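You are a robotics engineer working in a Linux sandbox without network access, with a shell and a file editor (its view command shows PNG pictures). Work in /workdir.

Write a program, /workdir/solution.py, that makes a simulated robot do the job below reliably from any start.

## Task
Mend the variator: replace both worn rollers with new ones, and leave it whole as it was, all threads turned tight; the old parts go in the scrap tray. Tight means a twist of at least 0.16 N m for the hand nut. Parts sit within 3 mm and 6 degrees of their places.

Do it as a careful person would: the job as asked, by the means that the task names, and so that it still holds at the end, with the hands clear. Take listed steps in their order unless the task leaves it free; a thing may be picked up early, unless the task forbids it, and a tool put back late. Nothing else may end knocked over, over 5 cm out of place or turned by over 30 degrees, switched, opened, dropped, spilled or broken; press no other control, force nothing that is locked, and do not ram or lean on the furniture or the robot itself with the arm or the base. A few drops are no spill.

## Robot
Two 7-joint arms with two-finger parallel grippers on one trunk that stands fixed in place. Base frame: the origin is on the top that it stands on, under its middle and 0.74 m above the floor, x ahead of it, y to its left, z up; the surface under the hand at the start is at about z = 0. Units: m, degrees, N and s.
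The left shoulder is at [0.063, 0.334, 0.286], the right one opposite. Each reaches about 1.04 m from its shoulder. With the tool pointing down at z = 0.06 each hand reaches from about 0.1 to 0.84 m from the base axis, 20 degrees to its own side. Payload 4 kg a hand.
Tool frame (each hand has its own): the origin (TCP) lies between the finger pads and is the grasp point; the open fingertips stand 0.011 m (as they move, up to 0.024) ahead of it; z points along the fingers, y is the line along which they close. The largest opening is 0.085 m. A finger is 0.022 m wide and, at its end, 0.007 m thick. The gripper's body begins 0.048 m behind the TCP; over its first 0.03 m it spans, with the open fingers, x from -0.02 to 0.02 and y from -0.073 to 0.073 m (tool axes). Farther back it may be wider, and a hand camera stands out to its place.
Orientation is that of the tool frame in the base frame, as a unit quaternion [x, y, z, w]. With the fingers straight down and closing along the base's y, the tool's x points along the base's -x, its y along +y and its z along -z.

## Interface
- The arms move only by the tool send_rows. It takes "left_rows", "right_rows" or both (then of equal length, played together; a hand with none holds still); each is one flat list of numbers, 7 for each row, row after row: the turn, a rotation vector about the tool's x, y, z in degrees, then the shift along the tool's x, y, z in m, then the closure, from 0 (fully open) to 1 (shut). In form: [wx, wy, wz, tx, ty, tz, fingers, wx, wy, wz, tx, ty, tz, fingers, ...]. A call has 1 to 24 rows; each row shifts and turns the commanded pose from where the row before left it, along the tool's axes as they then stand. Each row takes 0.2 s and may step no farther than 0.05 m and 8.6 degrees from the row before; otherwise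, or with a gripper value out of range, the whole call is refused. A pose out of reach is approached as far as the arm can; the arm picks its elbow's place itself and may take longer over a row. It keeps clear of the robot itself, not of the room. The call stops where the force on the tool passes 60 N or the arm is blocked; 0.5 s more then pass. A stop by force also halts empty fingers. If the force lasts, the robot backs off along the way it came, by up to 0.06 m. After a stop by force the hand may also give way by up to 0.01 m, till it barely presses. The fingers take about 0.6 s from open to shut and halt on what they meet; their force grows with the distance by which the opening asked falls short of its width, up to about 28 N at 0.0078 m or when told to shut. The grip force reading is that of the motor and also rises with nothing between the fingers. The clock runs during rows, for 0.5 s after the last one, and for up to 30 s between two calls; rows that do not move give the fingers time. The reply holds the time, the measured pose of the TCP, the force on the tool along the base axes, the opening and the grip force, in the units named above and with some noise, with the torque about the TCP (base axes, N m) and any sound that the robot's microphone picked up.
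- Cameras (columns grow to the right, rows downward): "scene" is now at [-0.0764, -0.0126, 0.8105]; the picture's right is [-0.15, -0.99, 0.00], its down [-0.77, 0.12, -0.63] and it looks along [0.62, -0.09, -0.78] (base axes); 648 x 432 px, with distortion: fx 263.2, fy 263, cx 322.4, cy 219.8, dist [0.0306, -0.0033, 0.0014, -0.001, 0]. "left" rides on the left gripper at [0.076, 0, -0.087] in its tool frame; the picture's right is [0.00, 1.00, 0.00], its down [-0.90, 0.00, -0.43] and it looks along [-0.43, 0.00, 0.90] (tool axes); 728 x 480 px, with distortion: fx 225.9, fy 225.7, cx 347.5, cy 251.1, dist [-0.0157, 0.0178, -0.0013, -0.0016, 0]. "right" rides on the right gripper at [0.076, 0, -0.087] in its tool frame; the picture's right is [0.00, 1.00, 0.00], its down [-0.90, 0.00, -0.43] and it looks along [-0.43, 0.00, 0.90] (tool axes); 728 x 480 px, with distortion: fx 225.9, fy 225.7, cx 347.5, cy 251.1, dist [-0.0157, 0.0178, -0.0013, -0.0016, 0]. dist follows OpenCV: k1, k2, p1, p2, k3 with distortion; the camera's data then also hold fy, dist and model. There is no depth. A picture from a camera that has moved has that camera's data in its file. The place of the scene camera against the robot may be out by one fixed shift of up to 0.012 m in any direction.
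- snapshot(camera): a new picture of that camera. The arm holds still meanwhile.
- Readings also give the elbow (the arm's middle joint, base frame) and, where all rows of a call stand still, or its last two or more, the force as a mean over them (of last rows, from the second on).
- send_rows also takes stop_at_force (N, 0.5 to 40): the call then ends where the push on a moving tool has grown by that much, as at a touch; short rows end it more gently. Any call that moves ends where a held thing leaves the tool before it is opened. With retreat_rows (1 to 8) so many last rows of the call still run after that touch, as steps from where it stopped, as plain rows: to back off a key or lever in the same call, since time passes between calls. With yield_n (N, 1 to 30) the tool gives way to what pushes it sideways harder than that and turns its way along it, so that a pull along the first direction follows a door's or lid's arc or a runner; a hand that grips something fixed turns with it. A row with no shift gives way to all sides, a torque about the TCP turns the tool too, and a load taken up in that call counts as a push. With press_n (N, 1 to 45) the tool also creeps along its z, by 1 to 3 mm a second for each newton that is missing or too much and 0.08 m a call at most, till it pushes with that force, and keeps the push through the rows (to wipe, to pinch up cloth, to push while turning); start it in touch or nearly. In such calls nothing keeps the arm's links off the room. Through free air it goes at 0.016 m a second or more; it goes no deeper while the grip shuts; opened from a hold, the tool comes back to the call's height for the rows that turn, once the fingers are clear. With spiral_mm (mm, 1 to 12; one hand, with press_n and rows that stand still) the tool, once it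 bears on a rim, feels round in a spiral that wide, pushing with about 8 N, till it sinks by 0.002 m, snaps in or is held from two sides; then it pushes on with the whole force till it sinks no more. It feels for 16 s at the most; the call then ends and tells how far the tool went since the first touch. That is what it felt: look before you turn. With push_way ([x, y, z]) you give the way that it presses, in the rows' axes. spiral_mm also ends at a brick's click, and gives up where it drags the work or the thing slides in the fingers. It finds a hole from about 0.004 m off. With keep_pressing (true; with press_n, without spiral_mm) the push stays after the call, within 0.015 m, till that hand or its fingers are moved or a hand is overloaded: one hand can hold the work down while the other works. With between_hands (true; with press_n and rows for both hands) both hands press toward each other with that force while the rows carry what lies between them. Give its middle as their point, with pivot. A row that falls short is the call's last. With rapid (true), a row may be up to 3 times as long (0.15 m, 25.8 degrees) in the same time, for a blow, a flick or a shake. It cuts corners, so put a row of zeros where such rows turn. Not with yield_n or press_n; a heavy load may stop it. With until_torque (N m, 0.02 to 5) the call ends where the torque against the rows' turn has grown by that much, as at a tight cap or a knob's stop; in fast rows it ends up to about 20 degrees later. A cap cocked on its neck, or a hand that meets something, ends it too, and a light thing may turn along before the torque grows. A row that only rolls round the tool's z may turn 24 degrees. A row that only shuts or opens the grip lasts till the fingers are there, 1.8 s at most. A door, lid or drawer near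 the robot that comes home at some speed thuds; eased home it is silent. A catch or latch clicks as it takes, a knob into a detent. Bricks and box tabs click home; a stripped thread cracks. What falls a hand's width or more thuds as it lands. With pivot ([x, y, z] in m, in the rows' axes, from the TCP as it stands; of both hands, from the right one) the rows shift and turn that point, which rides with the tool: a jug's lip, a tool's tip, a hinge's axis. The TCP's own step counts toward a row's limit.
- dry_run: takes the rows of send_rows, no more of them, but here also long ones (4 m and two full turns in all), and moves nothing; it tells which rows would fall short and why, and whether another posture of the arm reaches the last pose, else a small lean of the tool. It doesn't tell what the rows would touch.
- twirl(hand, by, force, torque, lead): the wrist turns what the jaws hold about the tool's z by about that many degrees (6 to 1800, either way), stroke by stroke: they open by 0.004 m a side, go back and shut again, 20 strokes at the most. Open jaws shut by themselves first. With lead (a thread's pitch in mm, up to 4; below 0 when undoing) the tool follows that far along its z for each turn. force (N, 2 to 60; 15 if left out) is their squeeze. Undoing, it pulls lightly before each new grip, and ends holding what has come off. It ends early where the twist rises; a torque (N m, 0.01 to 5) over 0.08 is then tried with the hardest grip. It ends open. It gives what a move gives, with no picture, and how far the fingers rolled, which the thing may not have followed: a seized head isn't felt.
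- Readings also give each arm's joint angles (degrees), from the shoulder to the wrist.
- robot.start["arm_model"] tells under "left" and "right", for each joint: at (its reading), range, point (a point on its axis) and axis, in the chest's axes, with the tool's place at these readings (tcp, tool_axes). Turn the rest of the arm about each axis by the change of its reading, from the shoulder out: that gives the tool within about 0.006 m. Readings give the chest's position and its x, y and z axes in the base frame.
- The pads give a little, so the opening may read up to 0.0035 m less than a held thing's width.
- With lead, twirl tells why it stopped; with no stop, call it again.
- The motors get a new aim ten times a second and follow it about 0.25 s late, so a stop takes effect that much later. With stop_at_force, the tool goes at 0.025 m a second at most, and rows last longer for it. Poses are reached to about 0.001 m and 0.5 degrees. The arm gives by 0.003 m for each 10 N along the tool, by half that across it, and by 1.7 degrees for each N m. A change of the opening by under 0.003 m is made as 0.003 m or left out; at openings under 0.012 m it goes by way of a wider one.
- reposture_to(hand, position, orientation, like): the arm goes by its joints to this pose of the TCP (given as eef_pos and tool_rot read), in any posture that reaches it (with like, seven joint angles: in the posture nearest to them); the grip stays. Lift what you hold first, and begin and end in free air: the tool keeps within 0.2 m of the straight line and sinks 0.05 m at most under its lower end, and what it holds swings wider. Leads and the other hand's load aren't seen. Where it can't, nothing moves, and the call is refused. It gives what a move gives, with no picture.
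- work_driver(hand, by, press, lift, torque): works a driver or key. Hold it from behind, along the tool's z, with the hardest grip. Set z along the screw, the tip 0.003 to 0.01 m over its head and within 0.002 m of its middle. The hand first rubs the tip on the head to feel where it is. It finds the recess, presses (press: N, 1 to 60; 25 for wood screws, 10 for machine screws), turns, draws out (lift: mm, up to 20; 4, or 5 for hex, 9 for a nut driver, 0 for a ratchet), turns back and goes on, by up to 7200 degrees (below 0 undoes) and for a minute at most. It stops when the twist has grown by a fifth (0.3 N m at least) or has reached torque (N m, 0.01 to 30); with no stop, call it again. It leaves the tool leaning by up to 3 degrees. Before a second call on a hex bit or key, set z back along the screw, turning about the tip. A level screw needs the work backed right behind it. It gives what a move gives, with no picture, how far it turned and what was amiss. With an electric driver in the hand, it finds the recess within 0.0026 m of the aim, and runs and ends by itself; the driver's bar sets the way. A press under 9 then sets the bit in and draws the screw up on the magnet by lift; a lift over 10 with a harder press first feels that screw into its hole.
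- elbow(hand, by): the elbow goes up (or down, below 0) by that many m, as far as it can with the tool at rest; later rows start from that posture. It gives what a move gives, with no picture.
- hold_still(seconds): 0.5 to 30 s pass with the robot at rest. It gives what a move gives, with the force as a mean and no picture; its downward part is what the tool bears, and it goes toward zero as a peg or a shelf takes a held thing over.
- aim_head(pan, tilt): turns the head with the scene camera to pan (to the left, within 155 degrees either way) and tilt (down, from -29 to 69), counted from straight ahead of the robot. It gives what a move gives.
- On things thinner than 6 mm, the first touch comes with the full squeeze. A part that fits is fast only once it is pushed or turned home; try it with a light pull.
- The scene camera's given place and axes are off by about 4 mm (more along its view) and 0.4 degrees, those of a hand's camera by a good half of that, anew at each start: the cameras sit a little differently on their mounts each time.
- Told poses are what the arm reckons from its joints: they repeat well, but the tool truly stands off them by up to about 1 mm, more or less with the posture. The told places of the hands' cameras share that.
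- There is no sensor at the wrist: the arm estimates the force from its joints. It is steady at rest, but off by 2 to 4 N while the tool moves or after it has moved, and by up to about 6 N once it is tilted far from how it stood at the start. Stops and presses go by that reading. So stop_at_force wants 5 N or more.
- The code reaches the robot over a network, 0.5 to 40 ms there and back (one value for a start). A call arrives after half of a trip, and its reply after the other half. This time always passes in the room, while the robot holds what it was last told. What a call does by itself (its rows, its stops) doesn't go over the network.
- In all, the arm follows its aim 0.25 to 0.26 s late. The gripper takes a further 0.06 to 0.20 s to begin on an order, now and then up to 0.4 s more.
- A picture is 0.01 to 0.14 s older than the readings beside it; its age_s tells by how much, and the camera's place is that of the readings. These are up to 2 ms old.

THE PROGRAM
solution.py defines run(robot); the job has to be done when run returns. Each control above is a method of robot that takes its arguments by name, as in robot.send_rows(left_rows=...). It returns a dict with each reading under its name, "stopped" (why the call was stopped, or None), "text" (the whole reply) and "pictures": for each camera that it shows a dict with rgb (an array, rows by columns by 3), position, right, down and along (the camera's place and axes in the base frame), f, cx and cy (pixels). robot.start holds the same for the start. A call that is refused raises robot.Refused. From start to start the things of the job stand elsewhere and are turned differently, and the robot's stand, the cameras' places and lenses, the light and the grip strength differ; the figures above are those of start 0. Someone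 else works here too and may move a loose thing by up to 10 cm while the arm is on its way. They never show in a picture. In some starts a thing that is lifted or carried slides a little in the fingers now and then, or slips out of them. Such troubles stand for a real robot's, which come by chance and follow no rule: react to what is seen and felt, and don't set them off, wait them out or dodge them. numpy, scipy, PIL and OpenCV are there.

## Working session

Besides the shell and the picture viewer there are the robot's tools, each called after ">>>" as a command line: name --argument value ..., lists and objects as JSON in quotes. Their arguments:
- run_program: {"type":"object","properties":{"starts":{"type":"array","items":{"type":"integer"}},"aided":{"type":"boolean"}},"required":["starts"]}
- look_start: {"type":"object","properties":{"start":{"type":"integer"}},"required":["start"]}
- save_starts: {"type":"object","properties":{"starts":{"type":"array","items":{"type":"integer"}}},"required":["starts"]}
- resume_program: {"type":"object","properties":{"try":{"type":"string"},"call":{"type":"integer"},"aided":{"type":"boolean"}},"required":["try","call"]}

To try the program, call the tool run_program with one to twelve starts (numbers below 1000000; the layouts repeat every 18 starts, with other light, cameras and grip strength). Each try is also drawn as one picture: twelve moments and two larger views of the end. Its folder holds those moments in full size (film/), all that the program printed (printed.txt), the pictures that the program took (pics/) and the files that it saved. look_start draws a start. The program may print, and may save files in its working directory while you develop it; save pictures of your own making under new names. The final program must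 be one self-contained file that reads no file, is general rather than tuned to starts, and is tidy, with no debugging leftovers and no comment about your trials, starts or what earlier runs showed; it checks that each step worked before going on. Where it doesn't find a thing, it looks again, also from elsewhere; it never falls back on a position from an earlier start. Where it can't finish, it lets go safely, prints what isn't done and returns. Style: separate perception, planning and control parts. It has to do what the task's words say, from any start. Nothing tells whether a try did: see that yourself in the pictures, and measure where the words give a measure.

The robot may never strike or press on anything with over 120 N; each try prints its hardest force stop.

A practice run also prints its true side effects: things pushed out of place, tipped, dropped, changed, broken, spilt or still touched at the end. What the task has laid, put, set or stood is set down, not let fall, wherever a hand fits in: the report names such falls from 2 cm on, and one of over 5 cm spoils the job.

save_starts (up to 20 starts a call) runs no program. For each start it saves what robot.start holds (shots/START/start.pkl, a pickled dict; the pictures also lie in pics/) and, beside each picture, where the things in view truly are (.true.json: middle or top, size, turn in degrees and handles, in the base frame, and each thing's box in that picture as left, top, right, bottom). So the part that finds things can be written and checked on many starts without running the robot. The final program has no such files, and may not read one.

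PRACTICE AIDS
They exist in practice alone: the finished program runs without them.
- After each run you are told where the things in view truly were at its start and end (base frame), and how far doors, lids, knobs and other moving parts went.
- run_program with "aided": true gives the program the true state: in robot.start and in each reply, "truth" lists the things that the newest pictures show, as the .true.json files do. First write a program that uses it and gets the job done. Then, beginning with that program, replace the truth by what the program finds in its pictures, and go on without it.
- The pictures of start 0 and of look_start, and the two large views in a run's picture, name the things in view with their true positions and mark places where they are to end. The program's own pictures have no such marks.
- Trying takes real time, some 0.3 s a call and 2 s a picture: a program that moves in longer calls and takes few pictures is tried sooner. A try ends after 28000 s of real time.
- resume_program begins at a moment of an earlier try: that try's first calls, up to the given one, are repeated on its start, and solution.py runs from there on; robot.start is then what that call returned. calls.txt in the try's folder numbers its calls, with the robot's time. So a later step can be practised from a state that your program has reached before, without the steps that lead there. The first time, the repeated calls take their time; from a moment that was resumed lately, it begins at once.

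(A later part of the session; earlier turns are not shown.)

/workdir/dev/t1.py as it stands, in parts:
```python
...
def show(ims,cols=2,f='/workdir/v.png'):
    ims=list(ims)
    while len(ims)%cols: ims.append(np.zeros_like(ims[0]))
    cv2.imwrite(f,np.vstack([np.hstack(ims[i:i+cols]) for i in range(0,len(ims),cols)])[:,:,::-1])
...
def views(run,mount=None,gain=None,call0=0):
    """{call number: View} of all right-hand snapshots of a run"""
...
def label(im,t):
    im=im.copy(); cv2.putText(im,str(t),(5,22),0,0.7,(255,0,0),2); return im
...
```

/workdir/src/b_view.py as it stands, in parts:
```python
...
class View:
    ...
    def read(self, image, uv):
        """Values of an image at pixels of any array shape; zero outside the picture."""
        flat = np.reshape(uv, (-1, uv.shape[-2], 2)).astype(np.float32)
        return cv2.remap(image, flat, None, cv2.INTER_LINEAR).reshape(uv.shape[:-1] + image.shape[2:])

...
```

```bash
cd /workdir; cat src/d_plan.py
```

```text
# ======================================================================================
# Planning
# ======================================================================================

HOVER = 0.045               # a grip is looked at from this much above
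ROLLER_OPENING = 0.032
RELAY = 100                 # cost of a grip after which the part has to be set down and taken anew
LEANS = (0, 7, -7, 14, -14, 27, -27, 38, -38)
TIPPING_LEAN = -27          # taken so, a part can be tipped over by leaning the other way
FINGER_HALF = 0.011
EASY, PASSING, STRAINED = (20, 150), (20, 175), (9, 168)    # the wrist's least bend and most roll


class Bench:
    """What is known of where things are."""

    def __init__(self, board, centre):
        self.board, self.centre = board, centre
        self.stack = [PULLEY, PLATE, COVER, WASHER, NUT]    # what sits on the spindle, bottom first
        self.nut_base = NUT.seat                            # how high the nut is on its thread
        self.pulley = centre                                # the pulley's middle; it has some play
        self.posts = None                                   # bearing of one of its guide posts
        self.channels = []                                  # (bearing, kind of roller or None)
        self.strays = []                                    # (kind, pose) of rollers elsewhere in the pulley
        self.loose = []                                     # (part, pose) of what lies about
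        self.tray = None
        self.misses = []                                    # tool poses at which a grip has failed
        self.grid = Grid(board.pose.p, BOARD.half.max() + 0.2, 0.002)
        cells = self.grid.points(0)
        out = board.toward_leaflet(cells)
        self.far = (out > 0.005) | (board.beyond(cells) > 0.15)
        lip_and_leaflet = np.where(out > -0.022, np.clip(3 * out, 0.022, 0.28), 0.0)
        self.bare = np.maximum(np.where(board.beyond(cells) < 0, BOARD_Z, 0.0), lip_and_leaflet).astype(np.float32)

    def seated(self, part):
        """The pose that a part has on the spindle."""
        return upright(at(self.centre, self.nut_base if part is NUT else part.seat))

    def rollers_in_place(self):
        return [(part, channel_pose(self.pulley, angle)) for angle, part in self.channels if part is not None]

    def roller_at(self, angle):
        """The kind of roller last seen in the channel of about this bearing, or None."""
        return next((part for other, part in self.channels if abs(wrap(other - angle)) < 15), None)

    def known(self, part):
        """Poses of the loose parts of a kind, but for those that are scrapped."""
        return [pose for other, pose in self.loose if other is part and not (part is WORN_ROLLER and self.in_tray(pose.p))]

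    def forget(self, part, near):
        self.loose = [(other, pose) for other, pose in self.loose
                      if other is not part or (part in ROLLERS and apart(pose.p, near) > 0.017)]

    def note(self, part, pose):
        self.forget(part, pose.p)
        self.loose.append((part, pose))

    def in_tray(self, point):
        return self.tray is not None and TRAY.beyond(self.tray.inverse()(point)) < 0

    def scrap(self):
        return [pose for part, pose in self.loose if part is WORN_ROLLER and self.in_tray(pose.p)]

    def move_tray(self, tray, scrap, hidden):
        """Note the tray's pose and the scrap in it. Where some of that may be hidden, the known scrap goes along."""
        if hidden and len(scrap) < len(self.scrap()):
            scrap = [Pose(pose.p + tray.p - self.tray.p, pose.R) for pose in self.scrap()]
        self.loose = [(part, pose) for part, pose in self.loose if not self.in_tray(pose.p)]
        self.loose += [(WORN_ROLLER, pose) for pose in scrap]
        self.tray = tray

    def misses_like(self, tool, degrees):
        """How many grips have failed at about this place and yaw."""
        return sum(apart(tool.p, miss.p) < 0.015 and abs(wrap(tool.yaw - miss.yaw, 180)) < degrees for miss in self.misses)

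    def ground(self, part):
        """A height map of what a loose part can lie on; out of sight where it is not to be sought."""
        ground = self.relief(part, 0.0)
        ground.heights[self.far] = 1.0
        if part in ROLLERS:
            ground.add_disc(self.centre, COVER.radius, 1.0)
        if part is WORN_ROLLER and self.tray is not None:
            ground.add_box(self.tray, TRAY.half, 1.0)
        return ground

    def relief(self, without=None, margin=0.003):
        """A height map, widened by a margin, of everything but the loose things of this kind or with this pose."""
        relief = Relief(self.grid, self.bare.copy(), margin)
        relief.add_box(upright(at(self.centre, 0), self.board.pose.spin), [STAND_HALF] * 2, STAND_TOP)
        for part in self.stack:
            if part is PULLEY:
                self.add_pulley(relief)
            else:
                relief.add_part(part, self.seated(part))
        if self.tray is not None:
            relief.add_box(self.tray, TRAY.half, self.tray.p[2] + TRAY_FLOOR)
            relief.add_box(self.tray, TRAY.half, self.tray.p[2] + TRAY.height, wall=0.003)
        for part, pose in self.strays:
            relief.add_disc(pose.p, part.radius, POST_Z)
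        for part, pose in self.loose:
            if pose is not without and part is not without:
                relief.add_part(part, pose)
        return relief

    def pulley_relief(self):
        """A fine height map of the open pulley alone, filled up to the top of its walls."""
        grid = Grid(self.pulley, 0.08, 0.0005)
        relief = Relief(grid, np.zeros((grid.count, grid.count), np.float32), 0.0003)
        relief.add_disc(self.pulley, COVER.radius, WALL_Z)
        self.add_pulley(relief)
        return relief

    def add_pulley(self, relief):
        relief.add_disc(self.centre, 0.009, SPINDLE_TOP)
        relief.add_disc(self.pulley, COVER.radius, ROLLER_Z - NEW_ROLLER.radius if self.channels else WALL_Z)
        relief.add_disc(self.pulley, COVER.radius, PULLEY.seat + PULLEY.rim, wall=0.005)
        relief.add_disc(self.pulley, 0.026, WALL_Z)
        relief.add_disc(self.pulley, 0.013, PULLEY.seat + PULLEY.height)
        for angle, _ in self.channels:
            relief.add_box(upright(at(self.pulley, 0) + 0.046 * heading(angle), angle), [0.022, WALL_SIDE + 0.001], WALL_Z)
        for angle in () if self.posts is None else self.posts + np.arange(0, 360, 120):
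            relief.add_box(upright(at(self.pulley, 0) + POST_CIRCLE * heading(angle), angle), [0.007, 0.002], POST_Z)
        for (part, pose), step in itertools.product(self.rollers_in_place(), np.radians(np.arange(15, 91, 15))):
            half = [part.width / 2 + 0.0005, part.radius * math.sin(step)]
            relief.add_box(upright(pose.p, bearing(pose.axis)), half, ROLLER_Z + part.radius * math.cos(step - 0.15))


class Relief:
    """A height map."""

    def __init__(self, grid, heights, margin):
        self.grid, self.heights, self.margin = grid, heights, margin

    def add(self, z, outline, wall):
        """Raise the map to z inside an outline, or only along it if the thickness of a wall is given."""
        layer = np.zeros_like(self.heights)
        cv2.fillPoly(layer, [outline(self.margin)] + ([outline(-wall - self.margin)] if wall else []), float(z))
        np.maximum(self.heights, layer, out=self.heights)

    def add_disc(self, middle, radius, z, wall=None):
        def outline(grow):
            return self.grid.index(at(middle, 0) + revolve((radius + grow, 0), count=40))

        self.add(z, outline, wall)

    def add_box(self, pose, half, z, wall=None):
        def outline(grow):
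            x, y = np.array(half) + grow
            return self.grid.index(pose([(x, y, 0), (-x, y, 0), (-x, -y, 0), (x, -y, 0)]))

        self.add(z, outline, wall)

    def add_part(self, part, pose):
        top = pose(part.outline)[:, 2].max()
        if part in ROLLERS:
            self.add_disc(pose.p, 0.0135, top)
        else:
            self.add_disc(pose((0, 0, part.middle)), part.radius, top + (0.012 if part is PLATE else 0.0))
            self.add_disc(pose.p, part.width / 2, pose.p[2] + part.height)

    def under(self, points):
        index = self.grid.index(points).clip(0, self.grid.count - 1)
        return self.heights[index[..., 1], index[..., 0]]

    def clearance(self, points):
        return float((points[:, 2] - self.under(points)).min())


@functools.lru_cache(32)
def hand_points(gap):
    """Points all over the hand and the wrist, in the tool frame."""
    points = []
    for block in hand_blocks(gap) + ARM_BLOCKS:
        near, far = np.array(block)
        spacing = 0.013 if block in ARM_BLOCKS else 0.003 if near[4] == tip_reach(gap) else 0.006
        for share in np.linspace(0, 1, 2 + int(abs(near[4] - far[4]) / spacing)):
            x0, x1, y0, y1, z = near + share * (far - near)
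            x, y = np.meshgrid(np.linspace(x0, x1, 2 + int(abs(x1 - x0) / spacing)),
                               np.linspace(y0, y1, 2 + int(abs(y1 - y0) / spacing)))
            keep = np.ones(x.shape, bool)
            keep[1:-1, 1:-1] = share == 0
            points.append(np.c_[x[keep], y[keep], np.full(keep.sum(), z)])
    return np.vstack(points)


def body_points(part):
    """Points on the underside and rim of a part, in its own frame."""
    if part in ROLLERS:
        return part.outline
    return np.vstack([part.outline] + [revolve((r, 0), count=60) for r in np.arange(part.radius, 0, -0.008)])


class Reach:
    """Which tool poses the arm takes with its elbow up and its joints well within their range."""

    def __init__(self, model, chest):
        joints = np.array(model['point']) + chest
        self.shoulder = at(joints[0], joints[1][2])
        self.upper = np.linalg.norm(joints[3] - joints[1])
        self.fore = np.linalg.norm(joints[5] - joints[3])
        self.hand = np.linalg.norm(np.array(model['tcp']) + chest - joints[5])

    def middle_yaw(self, point):
        """The yaw at which the last joint is in the middle of its range."""
        return bearing(point - self.shoulder) - 180

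    def tool(self, p, yaw, lean=0.0):
        middle = self.middle_yaw(p)
        return Tool(p, middle + wrap(yaw - middle), lean)

    def allows(self, tool, limits=EASY):
        (least_bend, most_roll), axes = limits, tool.pose.R
        wrist = tool.p - self.hand * axes[:, 2] - self.shoulder
        span = np.linalg.norm(wrist)
        if not 0.265 < span < self.upper + self.fore - 0.018:
            return False
        slope = math.asin(wrist[2] / span) - math.acos((self.fore ** 2 + span ** 2 - self.upper ** 2) / (2 * self.fore * span))
        forearm = math.cos(slope) * heading(bearing(wrist)) + math.sin(slope) * UP
        if not least_bend < math.degrees(math.acos(np.clip(forearm @ axes[:, 2], -1, 1))) < 108:
            return False
        hinge = np.cross(forearm, axes[:, 2])
        hinge /= np.linalg.norm(hinge)
        roll = math.degrees(math.acos(np.clip(-hinge @ axes[:, 1], -1, 1)))
        return hinge @ heading(bearing(wrist) + 90) > 0.35 and roll < most_roll

    def gate(self, tool):
        """An upright pose close by that is easy to reach."""
        wrist = tool.p - self.hand * tool.pose.axis - self.shoulder
        span = np.clip(math.hypot(*wrist[:2]), 0.33, 0.60)
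        return Tool(at(self.shoulder + span * heading(bearing(tool.p - self.shoulder)), tool.p[2]), tool.yaw)


def plan_route(reach, relief, body, start, goal):
    """Way points from start to goal: up, across clear of everything, and down."""
    for stops in ([start, goal], [start, reach.gate(start), reach.gate(goal), goal]):
        samples = [a.toward(b, share) for a, b in zip(stops, stops[1:])
                   for share in np.linspace(0, 1, 3 + int(apart(a.p, b.p) / 0.012 + abs(a.yaw - b.yaw) / 12))]
        cruise = max(tool.p[2] + 0.012 - relief.clearance(tool.pose(body)) for tool in samples)
        if all(reach.allows(tool.at_height(max(tool.p[2], cruise)), PASSING) for tool in samples[1:-1]):
            break
    return [tool.at_height(max(tool.p[2], cruise)) for tool in stops] + [goal]


@dataclass
class Grip:
    tool: Tool
    opening: float
    cost: float
    hover: float = HOVER    # from how much higher it is looked at


def usable(reach, relief, body, tool, least, limits=EASY):
    return (reach.allows(tool, limits) and reach.allows(tool.raised(HOVER), limits)
            and relief.clearance(tool.pose(body)) >= least)


def flat_grips(part, pose, yaw):
    """Ways to take a round part from over its face: (cost, yaw, lean, width, place of the fingertips)."""
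    axis, first, leans = UP, yaw, LEANS
    if pose.tilt > 5:
        axis, first, leans = pose.axis, bearing(pose.axis), LEANS + (pose.tilt, -pose.tilt)
    for way, lean, shift in itertools.product(first + np.arange(0, 360, 15), leans, (0, 0.007, -0.007)):
        sideways, closing, ahead = tool_axes(way, lean).T
        askew = math.degrees(math.acos(min(1.0, -axis @ ahead)))
        slant = (FINGER_HALF * abs(axis @ sideways) - shift * (axis @ sideways)
                 + (part.width / 2 + 0.007) * abs(axis @ closing))
        height = max(part.grip - tip_reach(part.width), 0.001) + slant
        if height < part.height - 0.0025 and askew < 40:
            cost = RELAY * (askew > 2) + askew + 30 * (shift != 0)
            yield cost, way, lean, part.width, pose.p + height * axis + shift * sideways


def rolling_grips(part, pose, yaw):
    """Likewise for a roller, or for the nut on its side.

    A roller that lies is best taken by its faces. What has to be tipped over is taken by its
    sides, with the hand leaning. In a tight place a roller is taken askew, by its top only, or
    with the fingers' edges.
    """
    across = NUT.width if part is NUT else 2 * part.radius
    stands, first = pose.tilt < 45, bearing(pose.axis) if pose.tilt > 10 else yaw
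    to_tip = part is NUT or (part is NEW_ROLLER and pose.tilt < 15)
    for way, lean in itertools.product(first + np.arange(0, 360, 15), LEANS):
        sideways, closing, ahead = tool_axes(way, lean).T
        facing = min(1.0, abs(pose.axis @ closing))
        width = part.width * facing + across * math.sqrt(1 - facing ** 2)
        if facing < 0.15:
            cost = RELAY * (1 + (lean != TIPPING_LEAN)) if to_tip else RELAY + abs(lean)
            width, depths = across, (0.003, -0.005) if stands else (0.005,)
        elif part is NUT:
            continue
        elif facing > 0.98:
            cost, width, depths = abs(lean), part.width, (0.002, -0.003)
        else:
            cost, depths = 3 * RELAY + abs(lean), (0.004,)
        shifts = (0, 0.006, -0.006) + (() if stands or cost >= 3 * RELAY else (0.012, -0.012))
        for depth, shift in itertools.product(depths, shifts):
            extra = 40 * (depth < 0) + 30 * (shift != 0) + RELAY * (abs(shift) > 0.01)
            yield cost + extra, way, lean, width, pose((0, 0, part.middle)) + depth * ahead + shift * sideways


def plan_grip(bench, reach, part, pose, yaw):
    """The best grip on a loose part, with about this yaw if it can be and unlike those that failed; or None."""
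    rolls = part in ROLLERS or (part is NUT and pose.tilt > 45)
    ways = []
    for cost, way, lean, width, tips in (rolling_grips if rolls else flat_grips)(part, pose, yaw):
        tool = reach.tool(tips - tip_reach(width) * tool_axes(way, lean)[:, 2], way, lean)
        ways.append((cost + 1.5 * RELAY * bench.misses_like(tool, 25) + abs(tool.yaw - yaw) / 20, tool, width))
    ways.sort(key=lambda way: way[0])
    for margin, play, limits in ((0.003, 0.014, EASY), (0.001, 0.008, EASY), (0.001, 0.008, STRAINED)):
        relief = bench.relief(pose, margin)
        for cost, tool, width in ways:
            if usable(reach, relief, hand_points(round(width + play, 3)), tool, 0.0005 if rolls else -0.002, limits):
                return Grip(tool, width + play, cost, HOVER + 0.06 * (part.large and pose.tilt > 20))
    return None


def plan_groping(bench, reach, pose, yaw):
    """The deepest grip on a roller astray in the pulley, or None. Leaning fingers get a corner into a narrow place."""
    relief, body, grips = bench.pulley_relief(), hand_points(ROLLER_OPENING), []
    for way, lean, shift in itertools.product(range(0, 360, 10), LEANS + (45, -45), np.linspace(-0.009, 0.009, 7)):
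        sideways, closing, ahead = tool_axes(way, lean).T
        tool = reach.tool(at(pose.p, WALL_Z) + shift * sideways - tip_reach(ROLLER_OPENING) * ahead, way, lean)
        above = 0.001 - relief.clearance(tool.pose(body))
        cost = (10000 * above + 2000 * abs(shift) + 15 * (1 - abs(pose.axis @ closing)) + abs(lean) / 4
                + 25 * bench.misses_like(tool, 8) + abs(tool.yaw - yaw) / 40)
        if above < 0.014:
            grips.append(Grip(tool.raised(above), ROLLER_OPENING, cost))
    grips.sort(key=lambda grip: grip.cost)
    return next((grip for grip in grips if usable(reach, relief, body, grip.tool, 0, STRAINED)), None)


def by_faces(in_hand):
    return abs(in_hand.axis[1]) > 0.9


def tipped(in_hand):
    """By how many degrees the tool has to lean for a held part's axis to be vertical."""
    return wrap(math.degrees(math.atan2(in_hand.axis[0], -in_hand.axis[2])), 180)


def held_well(part, in_hand):
    """Whether a part can go into the variator as it is held."""
    if part in ROLLERS:
        return by_faces(in_hand) and abs(in_hand.p[0]) < 0.009
    return abs(tipped(in_hand)) < {NUT: 4, WASHER: 12}.get(part, 30)


def resting_lean(part, in_hand, lean):
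    """The lean that lays a held roller on its side, or another part flat; the present one if there is none."""
    if by_faces(in_hand):
        return 0.0
    wanted = wrap(tipped(in_hand) + 90 * (part in ROLLERS), 180)
    return min(wanted, 50.0) if -42 < wanted < 72 else lean


def free_places(bench, relief, radius, cost, overhang=0.0):
    """Places on the board, cheapest first, with nothing but bare board within a radius."""
    taken = relief.heights > BOARD_Z + 1e-4
    rails = bench.grid.index(bench.board.rails)
    taken[rails[:, 1], rails[:, 0]] = True
    room = cv2.distanceTransform((~taken).astype(np.uint8), cv2.DIST_L2, 5) * bench.grid.cell
    places = bench.grid.points(BOARD_Z)[::3, ::3][room[::3, ::3] > radius]
    places = places[bench.board.beyond(places) < overhang - radius]
    return places[np.argsort(cost(places))]


def plan_parking(bench, reach, part, in_hand, yaw):
    """Where to set a round part down, so that those still to come find room too; or None."""
    def cost(places):
        from_variator = np.linalg.norm(places[:, :2] - bench.centre, axis=1)
        return np.abs(from_variator - 0.175) + 0.35 * np.linalg.norm(places[:, :2] - reach.shoulder[:2], axis=1)

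    def berth(other):
        return other.radius + (room / 4 if other in (COVER, PLATE) else room)

    @functools.cache
    def tool_at(other, place):
        tools = (reach.tool(at(place, BOARD_Z + other.grip), yaw + change) for change in (0, -45, 45, -90, 90))
        return next((tool for tool in tools if usable(reach, relief, bodies[other], tool.raised(0.003), 0)), None)

    def arrange(options):
        (first, places), *rest = options
        for place in places:
            left = [(other, p[np.linalg.norm(p - place, axis=1) > berth(first) + berth(other)]) for other, p in rest]
            if all(len(p) for _, p in left) and tool_at(first, tuple(place)) is not None:
                others = arrange(left) if left else {}
                if others is not None:
                    return {first: tool_at(first, tuple(place)), **others}
        return None

    to_come = [other for other in (COVER, PLATE, NUT, WASHER) if other is part or other in bench.stack]
    bodies = {other: hand_points(other.width + 0.014) for other in to_come}
    for room, overhang, parts in ((0.024, 0, to_come), (0.016, 0.3, to_come), (0.008, 0.4, to_come), (0.004, 0.5, [part])):
        relief = bench.relief()
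        for other, pose in bench.loose:
            if other in ROLLERS:
                relief.add_disc(pose.p, 0.015 + room, pose.p[2] + other.radius)
        tool_at.cache_clear()
        options = [(other, free_places(bench, relief, berth(other), cost, overhang * other.radius)) for other in parts]
        plan = arrange([(other, places[[any(reach.allows(reach.tool(at(p, BOARD_Z + other.grip), yaw + a)) for a in (0, -90))
                                        for p in places]]) for other, places in options])
        if plan is not None:
            return resting_tool(reach, part, in_hand, at(plan[part].p, BOARD_Z), plan[part].yaw, tipped(in_hand))
    return None


def resting_tool(reach, part, in_hand, place, yaw, lean):
    """The tool pose at which a held part just rests on a place."""
    tool = reach.tool(place, yaw, lean)
    held = tool.pose * in_hand
    lowest = held(body_points(part))[:, 2].min()
    return Tool(place + place - at(held((0, 0, part.middle)), lowest), tool.yaw, lean)


def plan_relay(bench, reach, part, in_hand, now):
    """Where and how to set a part down so that it can be taken better; or None."""
    relief, body = bench.relief(), hand_points(part.width + 0.018)
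    lean = resting_lean(part, in_hand, now.lean)
    for room in (0.03, 0.014):
        places = free_places(bench, relief, part.radius + room, lambda p: np.linalg.norm(p[:, :2] - now.p[:2], axis=1))
        for place in places[:2400:13]:
            if apart(place, bench.centre) < 0.14:
                continue
            for change in sorted(range(-180, 180, 30), key=abs):
                tool = resting_tool(reach, part, in_hand, place, now.yaw + change, lean)
                if usable(reach, relief, body, tool.raised(0.003), 0):
                    rest = come_to_rest(part, tool.pose * in_hand, BOARD_Z)
                    after = reach.tool(rest.p + 0.024 * UP, bearing(rest.axis) + 90 if rest.tilt > 45 else now.yaw)
                    if any(usable(reach, relief, body, reach.tool(after.p, after.yaw + a), 0) for a in (0, 180)):
                        return tool
    return None


def come_to_rest(part, pose, level):
    """The pose that a part settles in when it is let go on a level."""
    middle = pose((0, 0, part.middle))
    if pose.tilt > 45:
        return lying(at(middle, level + part.radius) - part.middle * heading(bearing(pose.axis)), bearing(pose.axis))
    return upright(at(middle, level + (part.width / 2 if part in ROLLERS else 0.0)), pose.spin)


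def plan_scrapping(bench, reach, part, in_hand):
    """Where to set a roller down in the tray, or None."""
    relief, body = bench.relief(margin=0.005), hand_points(ROLLER_OPENING)
    floor = bench.tray.p[2] + TRAY_FLOOR
    spots = [bench.tray((x, y, 0)) for x in (-0.024, -0.012, 0, 0.012, 0.024) for y in (-0.018, 0, 0.018)]
    spots.sort(key=lambda spot: apart(spot, bench.tray.p) if bench.scrap() else -apart(spot, reach.shoulder))
    outward = reach.middle_yaw(bench.tray.p)
    yaws = sorted((bench.tray.spin + a for a in range(0, 360, 15)), key=lambda a: abs(wrap(a - outward)) + 2 * abs(wrap(a - bench.tray.spin, 90)))
    for above in (0.001, 0.008, 0.016):
        for lean in (0, 15, 25, 35, 45):
            for yaw, spot in itertools.product(yaws[:5], spots):
                tool = resting_tool(reach, part, in_hand, at(spot, floor), yaw, lean)
                load = np.vstack([body, in_hand(part.outline)])
                if usable(reach, relief, load, tool.raised(above), 0):
                    return tool.raised(above - 0.001)
    return None


def plan_view(reach, point, height, yaw):
    """A tool pose that puts the camera straight over a point, or else has it look there at a slant."""
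    for lean, change in itertools.product((0, 15, 30), sorted(range(-180, 180, 20), key=abs)):
        sight = tool_axes(yaw + change, lean) @ [CAMERA_AHEAD, 0, height - CAMERA_ABOVE]
        tool = reach.tool(at(point, 0) - sight, yaw + change, lean)
        if reach.allows(tool):
            return tool
    return reach.gate(reach.tool(at(point, height - CAMERA_ABOVE), reach.middle_yaw(at(point, 0))))
```

```bash
cd /workdir; cat src/e_arm.py; cat dev/t1.py; cat dev/lean2.py; cat dev/wrap.py
```

```text
# ======================================================================================
# Control
# ======================================================================================

ROWS_PER_CALL = 24
TOUCH = 6.0                 # N that end a careful move
WRIST_GIVE = 1.7            # degrees for each N m


class Mishap(Failure):
    """A move went amiss in a way that is worth another try."""


def closure(gap):
    return float(np.clip(1 - gap / FULL_GAP, 0, 1))


class Arm:
    """One arm: turns poses into rows, and keeps track of its commanded pose and of what it holds."""

    def __init__(self, robot, side):
        self.robot, self.side = robot, side
        self.reach = Reach(robot.start['arm_model'][side], np.array(robot.start['chest position']))
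        self.part = self.in_hand = None
        self.read(robot.start)
        self.lost_at = self.pose.p      # where a part last slipped out
        self.restart()
        self.closure = closure(self.gap)

    def read(self, reply):
        self.pose = Pose(np.array(reply[self.side + '_eef_pos'], float), Rot.from_quat(reply[self.side + '_tool_rot']).as_matrix())
        self.gap = reply[self.side + '_finger_gap']
        self.twist = reply[self.side + '_torque'][2]
        self.roll_joint = reply[self.side + '_joint angles'][6]
        return reply

    def measured(self):
        """The measured pose as a Tool."""
        yaw = bearing(self.pose.R[:, 1]) - 90
        lean = math.degrees(math.atan2(-self.pose.axis @ heading(yaw), -self.pose.axis[2]))
        about = self.reach.middle_yaw(self.pose.p) + self.roll_joint
        return Tool(self.pose.p, about + wrap(yaw - about), lean)

    def felt_twist(self):
        """The twist against a turn to the right: the mean of its reading and of what the wrist's lag tells."""
        return (self.twist + (self.measured().yaw - self.aim.yaw) / WRIST_GIVE) / 2

    def restart(self):
        """After a stop, the robot's commanded pose is the measured one."""
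        self.command, self.aim = self.pose, self.measured()

    @property
    def held(self):
        """The pose of the part in the fingers."""
        return self.pose * self.in_hand

    def send(self, rows, **options):
        """Play rows; tell whether they all ran."""
        for first in range(0, len(rows), ROWS_PER_CALL):
            batch = np.array(rows[first:first + ROWS_PER_CALL], float)
            reply = self.read(self.robot.send_rows(**{self.side + '_rows': batch.ravel().tolist()}, **options))
            for row in batch:
                self.command = self.command * Pose(row[3:6], Rot.from_rotvec(row[:3], degrees=True).as_matrix())
            stopped = reply['stopped'] or 'out of reach' in reply['text']
            if stopped:
                self.restart()
            if self.part is not None and self.gap < self.part.width - 0.004:
                part, self.part, self.lost_at = self.part, None, self.pose.p
                raise Mishap(f'the {part.name} slipped out of the fingers')
            if stopped:
                return False
        return True

    def row(self, before, after):
        step = before.inverse() * after
        return [*Rot.from_matrix(step.R).as_rotvec(degrees=True), *step.p, self.closure]

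    def follow(self, stops, step=0.04, **options):
        """Go through tool poses on straight lines; tell whether the last was reached."""
        rows, before, start = [], self.command, self.aim
        for stop in stops:
            count = max(np.linalg.norm(stop.p - before.p) / step, (abs(stop.yaw - start.yaw) + abs(stop.lean - start.lean)) / 7.5)
            if count < 0.05 and stop is not stops[-1]:
                continue
            count = max(1, math.ceil(count))
            offset = start.pose.inverse() * before
            slant = Rot.from_matrix(offset.R).as_rotvec()
            for k in range(1, count + 1):
                left = 1 - k / count
                after = start.toward(stop, k / count).pose * Pose(left * offset.p, Rot.from_rotvec(left * slant).as_matrix())
                rows.append(self.row(before, after))
                before = after
            start = stop
        arrived = self.send(rows, **options)
        if arrived:
            self.aim = stops[-1]
        return arrived

    def move(self, stops, step=0.04):
        """Go through free air; then take half of what the hand stands off its aim into account."""
        if not self.follow(stops, step):
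            raise Mishap('the arm was stopped on its way')
        error = self.command.inverse() * self.pose
        self.command = self.command * Pose(error.p / 2, Rot.from_rotvec(Rot.from_matrix(error.R).as_rotvec() / 2).as_matrix())

    def feel(self, goal, force=TOUCH, step=0.005):
        """Go slowly toward a pose until something is touched or holds the hand back; tell whether it was."""
        way = (goal.p - self.aim.p) / max(np.linalg.norm(goal.p - self.aim.p), 1e-6)
        return not self.follow([goal], step, stop_at_force=force) or (goal.p - self.pose.p) @ way > 0.002

    def set_fingers(self, gap):
        self.closure = closure(gap)
        self.send([[0] * 6 + [self.closure]])

    def take(self, part, pose, widest=0.0):
        """Shut the fingers on a part; tell whether they found it, as wide as usual or up to `widest`."""
        self.set_fingers(0)
        if not part.width - 0.0028 < self.gap < max(widest, part.width + 0.0028):
            return False
        self.hold(part, pose)
        return True

    def hold(self, part, pose):
        """Note a part as held; the fingers centre it and set its axis along or square to their closing line."""
        in_hand = self.pose.inverse() * pose
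        axis = in_hand.axis * ([0, 1, 0] if part in ROLLERS and self.gap < part.width + 0.0015 else [1, 0, 1])
        normal = np.cross(in_hand.axis, axis)
        size = max(np.linalg.norm(normal), 1e-12)
        squaring = Rot.from_rotvec(normal / size * math.atan2(size, in_hand.axis @ axis)).as_matrix()
        self.part, self.in_hand = part, Pose(in_hand.p * [1, 0, 1], squaring @ in_hand.R)

    def release(self, gap):
        self.part = None
        self.set_fingers(gap)

    def roll(self, degrees, gap, lead=0.0, per_row=14.0, **options):
        """Set the fingers, then turn about the upright tool's axis, rising by `lead` for each turn to the left."""
        rows = [[0] * 6 + [closure(gap)]] if closure(gap) != self.closure else []
        self.closure = closure(gap)
        count = max(1, math.ceil(abs(degrees) / per_row))
        rise = lead * degrees / 360
        rows += [[0, 0, -degrees / count, 0, 0, -rise / count, self.closure]] * count
        goal = Tool(self.aim.p + rise * UP, self.aim.yaw + degrees, self.aim.lean)
        arrived = self.send(rows, **options)
        if arrived:
            self.aim = goal
        return arrived

    def reposture(self, tool):
        """Go to a pose by the joints, ending with the elbow up."""
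        middle = self.reach.middle_yaw(tool.p)
        like = [middle + 180, 26, 0, 89, 0, 65, tool.yaw - middle]
        reply = self.read(self.robot.reposture_to(hand=self.side, position=tool.p.tolist(), like=like,
                                                  orientation=Rot.from_matrix(tool.pose.R).as_quat().tolist()))
        self.restart()
        if not reply['stopped'] and np.linalg.norm(self.pose.p - tool.p) < 0.003:
            self.command, self.aim = tool.pose, tool
import sys,glob,pickle
exec(''.join(open(f).read() for f in sorted(glob.glob('/workdir/src/[a-f]_*.py'))))
np.set_printoptions(suppress=True, linewidth=200, precision=2)
CAL=np.load('/workdir/dev/cal0.npy')
GAPS={'005f0':0.044,'005g':0.0355,'005g2':0.0355,'005h':0.05,'005h2':0.05,'006w0':0.034,'006w1':0.034,'006w2':0.05,'006c0':0.05,'006c1':0.05,'006c2':0.028,'006c3':0.028,'006c4':0.028,'006c5':0.028,'006r0':0.05,'006r1':0.05,'006r2':0.05,'006r3':0.05,'007p0':0.03,'007p1':0.03,'007p2':0.05}
def old(run,name,cal=CAL):
    d=pickle.load(open(glob.glob(f'/workdir/runs/{run}*/{name}.pkl')[0],'rb'))
    v=View(d['pic'],d.get('gap',GAPS.get(run+name,0.085)),Pose(np.array(d['p']),Rot.from_quat(d['q']).as_matrix()),cal); v.truth=d.get('truth'); v.name=run+name
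    return v
def shot(k,cam):
    s=pickle.load(open(f'/workdir/shots/{k}/start.pkl','rb'))
    if cam=='scene': return View(s['pictures'][cam])
    return View(s['pictures'][cam],s[cam+'_finger_gap'],Pose(np.array(s[cam+'_eef_pos']),Rot.from_quat(s[cam+'_tool_rot']).as_matrix()))
def show(ims,cols=2,f='/workdir/v.png'):
    ims=list(ims)
    while len(ims)%cols: ims.append(np.zeros_like(ims[0]))
    cv2.imwrite(f,np.vstack([np.hstack(ims[i:i+cols]) for i in range(0,len(ims),cols)])[:,:,::-1])
def log(*a): pass
def replies(run):
    f=open(rundir(run)+'/replies.pkl','rb'); out=[]
    while True:
        try: out.append(pickle.load(f))
        except Exception: break
    return out
def state(run,n):
    import base64,zlib
    W=open('/workdir/dev/wrap.py').read(); exec(W[W.index('def _load'):W.index('def skip')],globals())
    d=rundir(run)
    st=pickle.loads(zlib.decompress(base64.b64decode(open(f'{d}/state{n}.txt').read())))
    class S: pass
    s=S(); vars(s).update({k:_load(v,None) for k,v in st['vars'].items()}); s.call=st['call']; return s
def views(run,mount=None,gain=None,call0=0):
    """{call number: View} of all right-hand snapshots of a run"""
    if mount is None:
        d=rundir(run)
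        ns=[int(f.split('state')[-1][:-4]) for f in glob.glob(d+'/state*.txt')]
        s=state(run,max(ns)); mount,gain=s.mount,s.gain; call0=state(run,min(ns)).call
    out={}; last=None
    for n,(name,kw,rep) in enumerate(replies(run)):
        if 'right_eef_pos' in rep: last=rep
        if name=='snapshot' and kw['camera']=='right':
            pic=dict(rep['pictures']['right']); pic['rgb']=cv2.imdecode(pic['png'],1)
            v=View(pic,last['right_finger_gap'],Pose(np.array(last['right_eef_pos']),Rot.from_quat(last['right_tool_rot']).as_matrix()),mount,gain)
            v.truth=rep.get('truth'); out[n+call0]=v
    return out
def label(im,t):
    im=im.copy(); cv2.putText(im,str(t),(5,22),0,0.7,(255,0,0),2); return im
def P(p): return None if p is None else f'<{np.round(p.p*1000,1).tolist()} ax{np.round(np.degrees(p.axis[:2]),1).tolist()} sp{p.spin:.1f}>'
def things(v,name):
    t=v.truth or []
    return [x for x in (t.get('things',t) if isinstance(t,dict) else t) if x['name']==name]
def draw(v,items,s=4,at_=None,size=(320,260)):
    im=cv2.resize(v.rgb,None,fx=s,fy=s,interpolation=cv2.INTER_CUBIC)
    for part,pose,col in items:
      if pose is None: continue
      for sh in part.shapes:
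        pts,_=silhouette(v,pose,sh[0])
        for u in v.project(pose(pts)): cv2.circle(im,tuple(np.rint((u+0.5)*s-0.5).astype(int).tolist()),1,col,-1)
    if at_ is None: return im
    u=(v.project(np.array(at_))*s).astype(int); u=np.clip(u,size,(im.shape[1]-size[0],im.shape[0]-size[1]))
    return im[u[1]-size[1]:u[1]+size[1],u[0]-size[0]:u[0]+size[0]]
def calls(run,pat):
    """snapshot call numbers whose following log lines match"""
    import re
    out=[];last=None
    for l in open(rundir(run)+'/log.txt'):
        m=re.match(r'(\d+) snap',l)
        if m: last=int(m.group(1))
        elif re.search(pat,l) and last not in out: out.append(last)
    return out

def rundir(run): return sorted(glob.glob(f'/workdir/runs/{run}*'),key=len)[0]
exec(open('/workdir/dev/t1.py').read())
import time
def T(t): return None if t is None else f'T<{np.round(t.p*1000).tolist()} y{t.yaw:.0f} l{t.lean:.0f}>'
for run,n,step,part in (('023_start10',62,3,COVER),('023_start11',71,4,PLATE),('023_start13',73,3,COVER),('023_start14',255,8,COVER)):
    V=views(run); s=state(run,step); b=s.bench; b.stack=[p for p in b.stack if p is not part]; b.forget(part,(0,0))
    g=b.ground(part).under; last=None
    for k in sorted(k for k in V if k>=n)[:14]:
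        v=V[k]; t=things(v,part.name); t0=time.time()
        got=find_loose(v,part,g,b.centre,v.camera.p,0.3); dt=time.time()-t0
        mid={COVER:0.0205,PLATE:0.012}[part]
        print(run,k,'%.1fs'%dt,[('%.0fmm/%.0f vs %s'%(1000*np.linalg.norm(p((0,0,mid))-t[0]['centre']),p.tilt,t[0]['tilt'])) if t else 'no truth' for p in got])
        if got and last is None: last=got[0]
    b.note(part,last)
    grip=plan_grip(b,s.reach,part,last,-90)
    print('   ',P(last),grip and (T(grip.tool),grip.cost))
    if grip:
        ih=grip.tool.pose.inverse()*last; b.forget(part,last.p)
        print('    tipped',tipped(ih),'park',T(plan_parking(b,s.reach,part,ih,-90)))


# ---------------- dev wrapper ----------------
import pickle, base64, time, traceback, builtins, zlib
np.set_printoptions(suppress=True, linewidth=250, precision=4)
_LOG = open('log.txt', 'w')
def _fmt(x):
    if isinstance(x, Pose): return f'<{np.round(x.p*1000,1).tolist()} ax{np.round(np.degrees(x.axis[:2]),1).tolist()} sp{x.spin:.1f}>'
    if isinstance(x, Tool): return f'T<{np.round(x.p*1000,1).tolist()} y{x.yaw:.1f} l{x.lean:.1f}>'
    if isinstance(x, Grip): return f'G({_fmt(x.tool)} cost={x.cost:.0f})'
    if isinstance(x, np.ndarray): return str(np.round(x * 1000, 1).tolist())
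    if isinstance(x, (list, tuple)): return '[' + ' '.join(_fmt(y) for y in x) + ']'
    if isinstance(x, (float, np.floating)): return f'{x:.4g}'
    return str(x)
def log(*a): builtins.print('   ', *[_fmt(x) for x in a], file=_LOG, flush=True)
def print(*a):
    builtins.print(*a); builtins.print('!!!', *a, file=_LOG, flush=True)
_REPAIR = []
def _chaos(s, name, kw):
    '''practice only: let a carried part go on purpose, to see how the program recovers'''
    if not CHAOS or name != 'send_rows' or not _REPAIR or 'right_rows' not in kw or len(kw) > 1: return None
    arm = _REPAIR[0].arm
    rows = np.reshape(kw['right_rows'], (-1, 7)).copy()
    if CHAOS == 'pulley':
        if arm.part not in ROLLERS or apart(arm.pose.p, _REPAIR[0].bench.centre) > 0.06 or not 0.14 < arm.pose.p[2] < 0.165 or rows[-1, 6] < 0.99: return None
        if not hasattr(s, 'rng'):
            s.rng = np.random.default_rng(int(s.start['pictures']['scene']['rgb'].sum()) if 'scene' in s.start.get('pictures', {}) else 1); s.hits = {}
        if s.hits.get(arm.part.name, 0) >= 3 or s.rng.random() > 0.8: return None
        s.hits[arm.part.name] = s.hits.get(arm.part.name, 0) + 1
        out = heading(bearing(arm.pose.p - at(_REPAIR[0].bench.centre, 0)))
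        shift = arm.pose.R.T @ (out * s.rng.uniform(0, 0.012) + np.cross(UP, out) * s.rng.uniform(-0.024, 0.024) + UP * (s.rng.uniform(0.142, 0.155) - arm.pose.p[2]))
        rows = np.tile([0, 0, 0, 0, 0, 0, 1.0], (10, 1)); rows[:2, 3:6] = shift / 2; rows[3:6, 6] = closure(arm.gap + 0.008); rows[6, 5] = -0.02
        kw['right_rows'] = rows.ravel().tolist()
        return f'INJECTED drop of {arm.part.name} over the pulley'
    if CHAOS == 'large':
        if arm.part is None or not arm.part.large or len(rows) < 4 or rows[-1, 6] < 0.99: return None
        if not hasattr(s, 'rng'):
            s.rng = np.random.default_rng(int(s.start['pictures']['scene']['rgb'].sum()) if 'scene' in s.start.get('pictures', {}) else 1); s.hits = {}
        pose, off = arm.command, []
        for row in rows:
            pose = pose * Pose(row[3:6], Rot.from_rotvec(row[:3], degrees=True).as_matrix()); off.append(apart(pose.p, _REPAIR[0].bench.centre))
        ks = [k for k, o in enumerate(off) if 0.012 < o < 0.135 and (k == 0 or abs(o - off[k - 1]) > 0.01)]
        key = (arm.part.name, off[-1] < 0.05)
        if not ks or s.hits.get(key, 0) >= 1 or s.rng.random() > 0.7: return None
        s.hits[key] = 1
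        k = int(s.rng.choice(ks))
        rows = np.vstack([rows[:k + 1], np.tile([0, 0, 0, 0, 0, 0, 1.0], (5, 1))])[:24]
        rows[k:k + 3, 6] = closure(arm.gap + 0.008)
        kw['right_rows'] = rows.ravel().tolist()
        return f'INJECTED drop of {arm.part.name} {off[k]:.3f} off'
    if arm.part is None or len(rows) < 4 or rows[-1, 6] < 0.99 or np.linalg.norm(rows[:, 3:6], axis=1).sum() < 0.08: return None
    if not hasattr(s, 'rng'):
        s.rng = np.random.default_rng(int(s.start['pictures']['scene']['rgb'].sum()) if 'scene' in s.start.get('pictures', {}) else 1); s.hits = {}
    low = arm.pose.p[2] < 0.08
    if s.hits.get(arm.part.name, 0) >= 3 or s.rng.random() > (CHAOS[0] if low else CHAOS[1]): return None
    s.hits[arm.part.name] = s.hits.get(arm.part.name, 0) + 1
    k = int(s.rng.integers(3, 7)) if low and s.rng.random() > CHAOS[2] else int(s.rng.integers(1, len(rows)))
    k = min(k, len(rows) - 1)
    rows = np.vstack([rows[:k + 1], np.tile([0, 0, 0, 0, 0, 0, 1.0], (4, 1))])[:24]
    rows[k:k + 2, 6] = closure(arm.gap + 0.008)
    kw['right_rows'] = rows.ravel().tolist()
    return f'INJECTED drop of {arm.part.name} at row {k}'
class _Spy:
    def __init__(s, robot):
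        s._r = robot; s.n = CALL0; s.start = robot.start; s.Refused = robot.Refused; s.truth = {}; s.cpu = time.process_time()
        s.out = open('replies.pkl', 'wb'); pickle.dump(('start', {}, s._plain(robot.start)), s.out)
    def _plain(s, rep):
        rep = dict(rep)
        rep['pictures'] = {k: {**v, 'rgb': None, 'png': cv2.imencode('.png', v['rgb'])[1]} for k, v in (rep.get('pictures') or {}).items()}
        return rep
    def __getattr__(s, name):
        if name == 'rng': raise AttributeError
        f = getattr(s._r, name)
        def call(**kw):
            cpu = time.process_time() - s.cpu
            hit = _chaos(s, name, kw)
            rep = f(**kw); s.n += 1
            if hit: rep = {**rep, 'stopped': hit}
            pickle.dump((name, kw, s._plain(rep)), s.out); s.out.flush()
            rows = kw.get('right_rows') or kw.get('left_rows') or []
            opts = ' '.join(f'{k[:5]}={v}' for k, v in kw.items() if k in ('stop_at_force', 'until_torque'))
            extra = [l for l in rep['text'].split('\n') if any(w in l for w in ('sound', 'heard', 'out of reach'))]
            if name != 'snapshot': R = Rot.from_quat(rep['right_tool_rot']).as_matrix(); j = rep['right_joint angles']
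            if name == 'snapshot': builtins.print(f'{s.n} snap', f'cpu{cpu:.1f}' if cpu > 0.4 else '', file=_LOG)
            else: builtins.print(f"{s.n} {rep['clock']:.1f} {name[:4]} {len(rows)//7 or ''} {opts} {np.round(np.array(rep['right_eef_pos'])*1000,1).tolist()} y{bearing(R[:,1])-90:.1f} g{rep['right_finger_gap']*1000:.1f} F{rep['right_ft_force']} Tz{rep['right_torque'][2]} j{j[2]:.0f},{j[6]:.0f}",
                           f'cpu{cpu:.1f}' if cpu > 0.4 else '', (rep['stopped'] or '')[:70], *[e[:150] for e in extra], file=_LOG, flush=True)
            t = rep.get('truth')
            if name == 'snapshot' and t:
                for x in (t.get('things', t) if isinstance(t, dict) else t):
                    line = f"{x['name']} {np.round(np.array(x.get('centre', x.get('top', [0,0,0])))*1000).astype(int).tolist()} yaw {x.get('yaw')} tilt {x.get('tilt')}"
                    if line not in s.truth and s.truth.get('on'): builtins.print('      T', line, file=_LOG)
                    s.truth[line] = 1
                s.truth['on'] = 1
            s.cpu = time.process_time()
            return rep
        return call
def _dump(o):
    if isinstance(o, Part): return ('@part', o.name)
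    if isinstance(o, (Pose, Tool, Board, Reach, Arm, Bench)):
        d = {k: _dump(v) for k, v in vars(o).items() if k not in ('robot', 'bare', 'grid', 'far')}
        return ('@' + type(o).__name__, d)
    if isinstance(o, (list, tuple)): return ('@seq', type(o) is tuple, [_dump(x) for x in o])
    return o
def _load(o, robot):
    if isinstance(o, tuple):
        if o[0] == '@part': return next(p for p in globals().values() if isinstance(p, Part) and p.name == o[1])
        if o[0] == '@seq': r = [_load(x, robot) for x in o[2]]; return tuple(r) if o[1] else r
        d = {k: _load(v, robot) for k, v in o[1].items()}; cls = globals()[o[0][1:]]
        x = Bench(d['board'], d['centre']) if cls is Bench else cls.__new__(cls)
        vars(x).update(d)
        if cls is Arm: x.robot = robot
        return x
    return o
def skip(repair, number):
    _REPAIR[:] = [repair]
    if number < STEP0: return True
    if number > STEP1: raise SystemExit
    if number == STEP0 and STATE:
        vars(repair).update({k: _load(v, repair.robot) for k, v in pickle.loads(zlib.decompress(base64.b64decode(STATE)))['vars'].items()})
    state = {'vars': {k: _dump(v) for k, v in vars(repair).items() if k != 'robot'}, 'call': repair.robot.n, 'start': {k: repair.robot.start[k] for k in ('arm_model', 'chest position')}}
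    open(f'state{number}.txt', 'wb').write(base64.b64encode(zlib.compress(pickle.dumps(state))))
    builtins.print(f'=== step {number} {repair.steps()[number][0]} (after call {repair.robot.n})', file=_LOG, flush=True)
    return False
_run = run
def run(robot):
    spy = _Spy(robot)
    if STATE: spy.start = {**pickle.loads(zlib.decompress(base64.b64decode(STATE)))['start'], **robot.start}
    try: _run(spy)
    except SystemExit: pass
    except Exception:
        traceback.print_exc(file=_LOG); _LOG.flush(); raise
```

```bash
cd /workdir; cp -r src dev/src_024; sed -n 300,326p src/f_job.py; cat > dev/q5.py <<'E'
exec(open('/workdir/dev/t1.py').read())
ims=[]
for run,ks in (('024_start0',[71]),('024_start2',[60,64]),('024_start3',[167,171]),('024_start13',[60])):
    V=views(run)
    for k in ks:
        ims.append(label(V[k].rgb,f'{run} {k}'))
show(ims,2)
E
python dev/q5.py
```

```text
        self.persist(attempt)

    def take_in_hand(self, part):
        """End with a round part held, from the spindle or from wherever it lies; it may have fallen back."""
        bench = self.bench
        if self.arm.part is None and not bench.known(part) and (part in bench.stack or part is not NUT):
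            view = self.view_seated(part, self.stroke_yaws()[0] if part is NUT else WORK_YAW)
            if view is not None:
                self.note_sightings(view, NEW_ROLLER, bench.centre, 0.2)
                if part is PLATE and bench.posts is None:
                    bench.posts = plate_spin(view, bench.seated(PLATE))
                self.lift_off(part)
                return
            if part is NUT and bench.nut_base < SPINDLE_TOP - 0.003:
                raise Mishap('the hand nut is not seen on the spindle')
            bench.stack = [other for other in bench.stack if other is not part]
        self.fetch(part)

    def lift_off(self, part):
        arm, bench = self.arm, self.bench
        if part is NUT:
            self.unscrew_nut()
        else:
            self.grip_on_spindle(part)
        bench.stack = [other for other in bench.stack if other is not part]
        arm.move([arm.aim.at_height(SPINDLE_TOP + 0.012 + part.grip)], 0.01)
```

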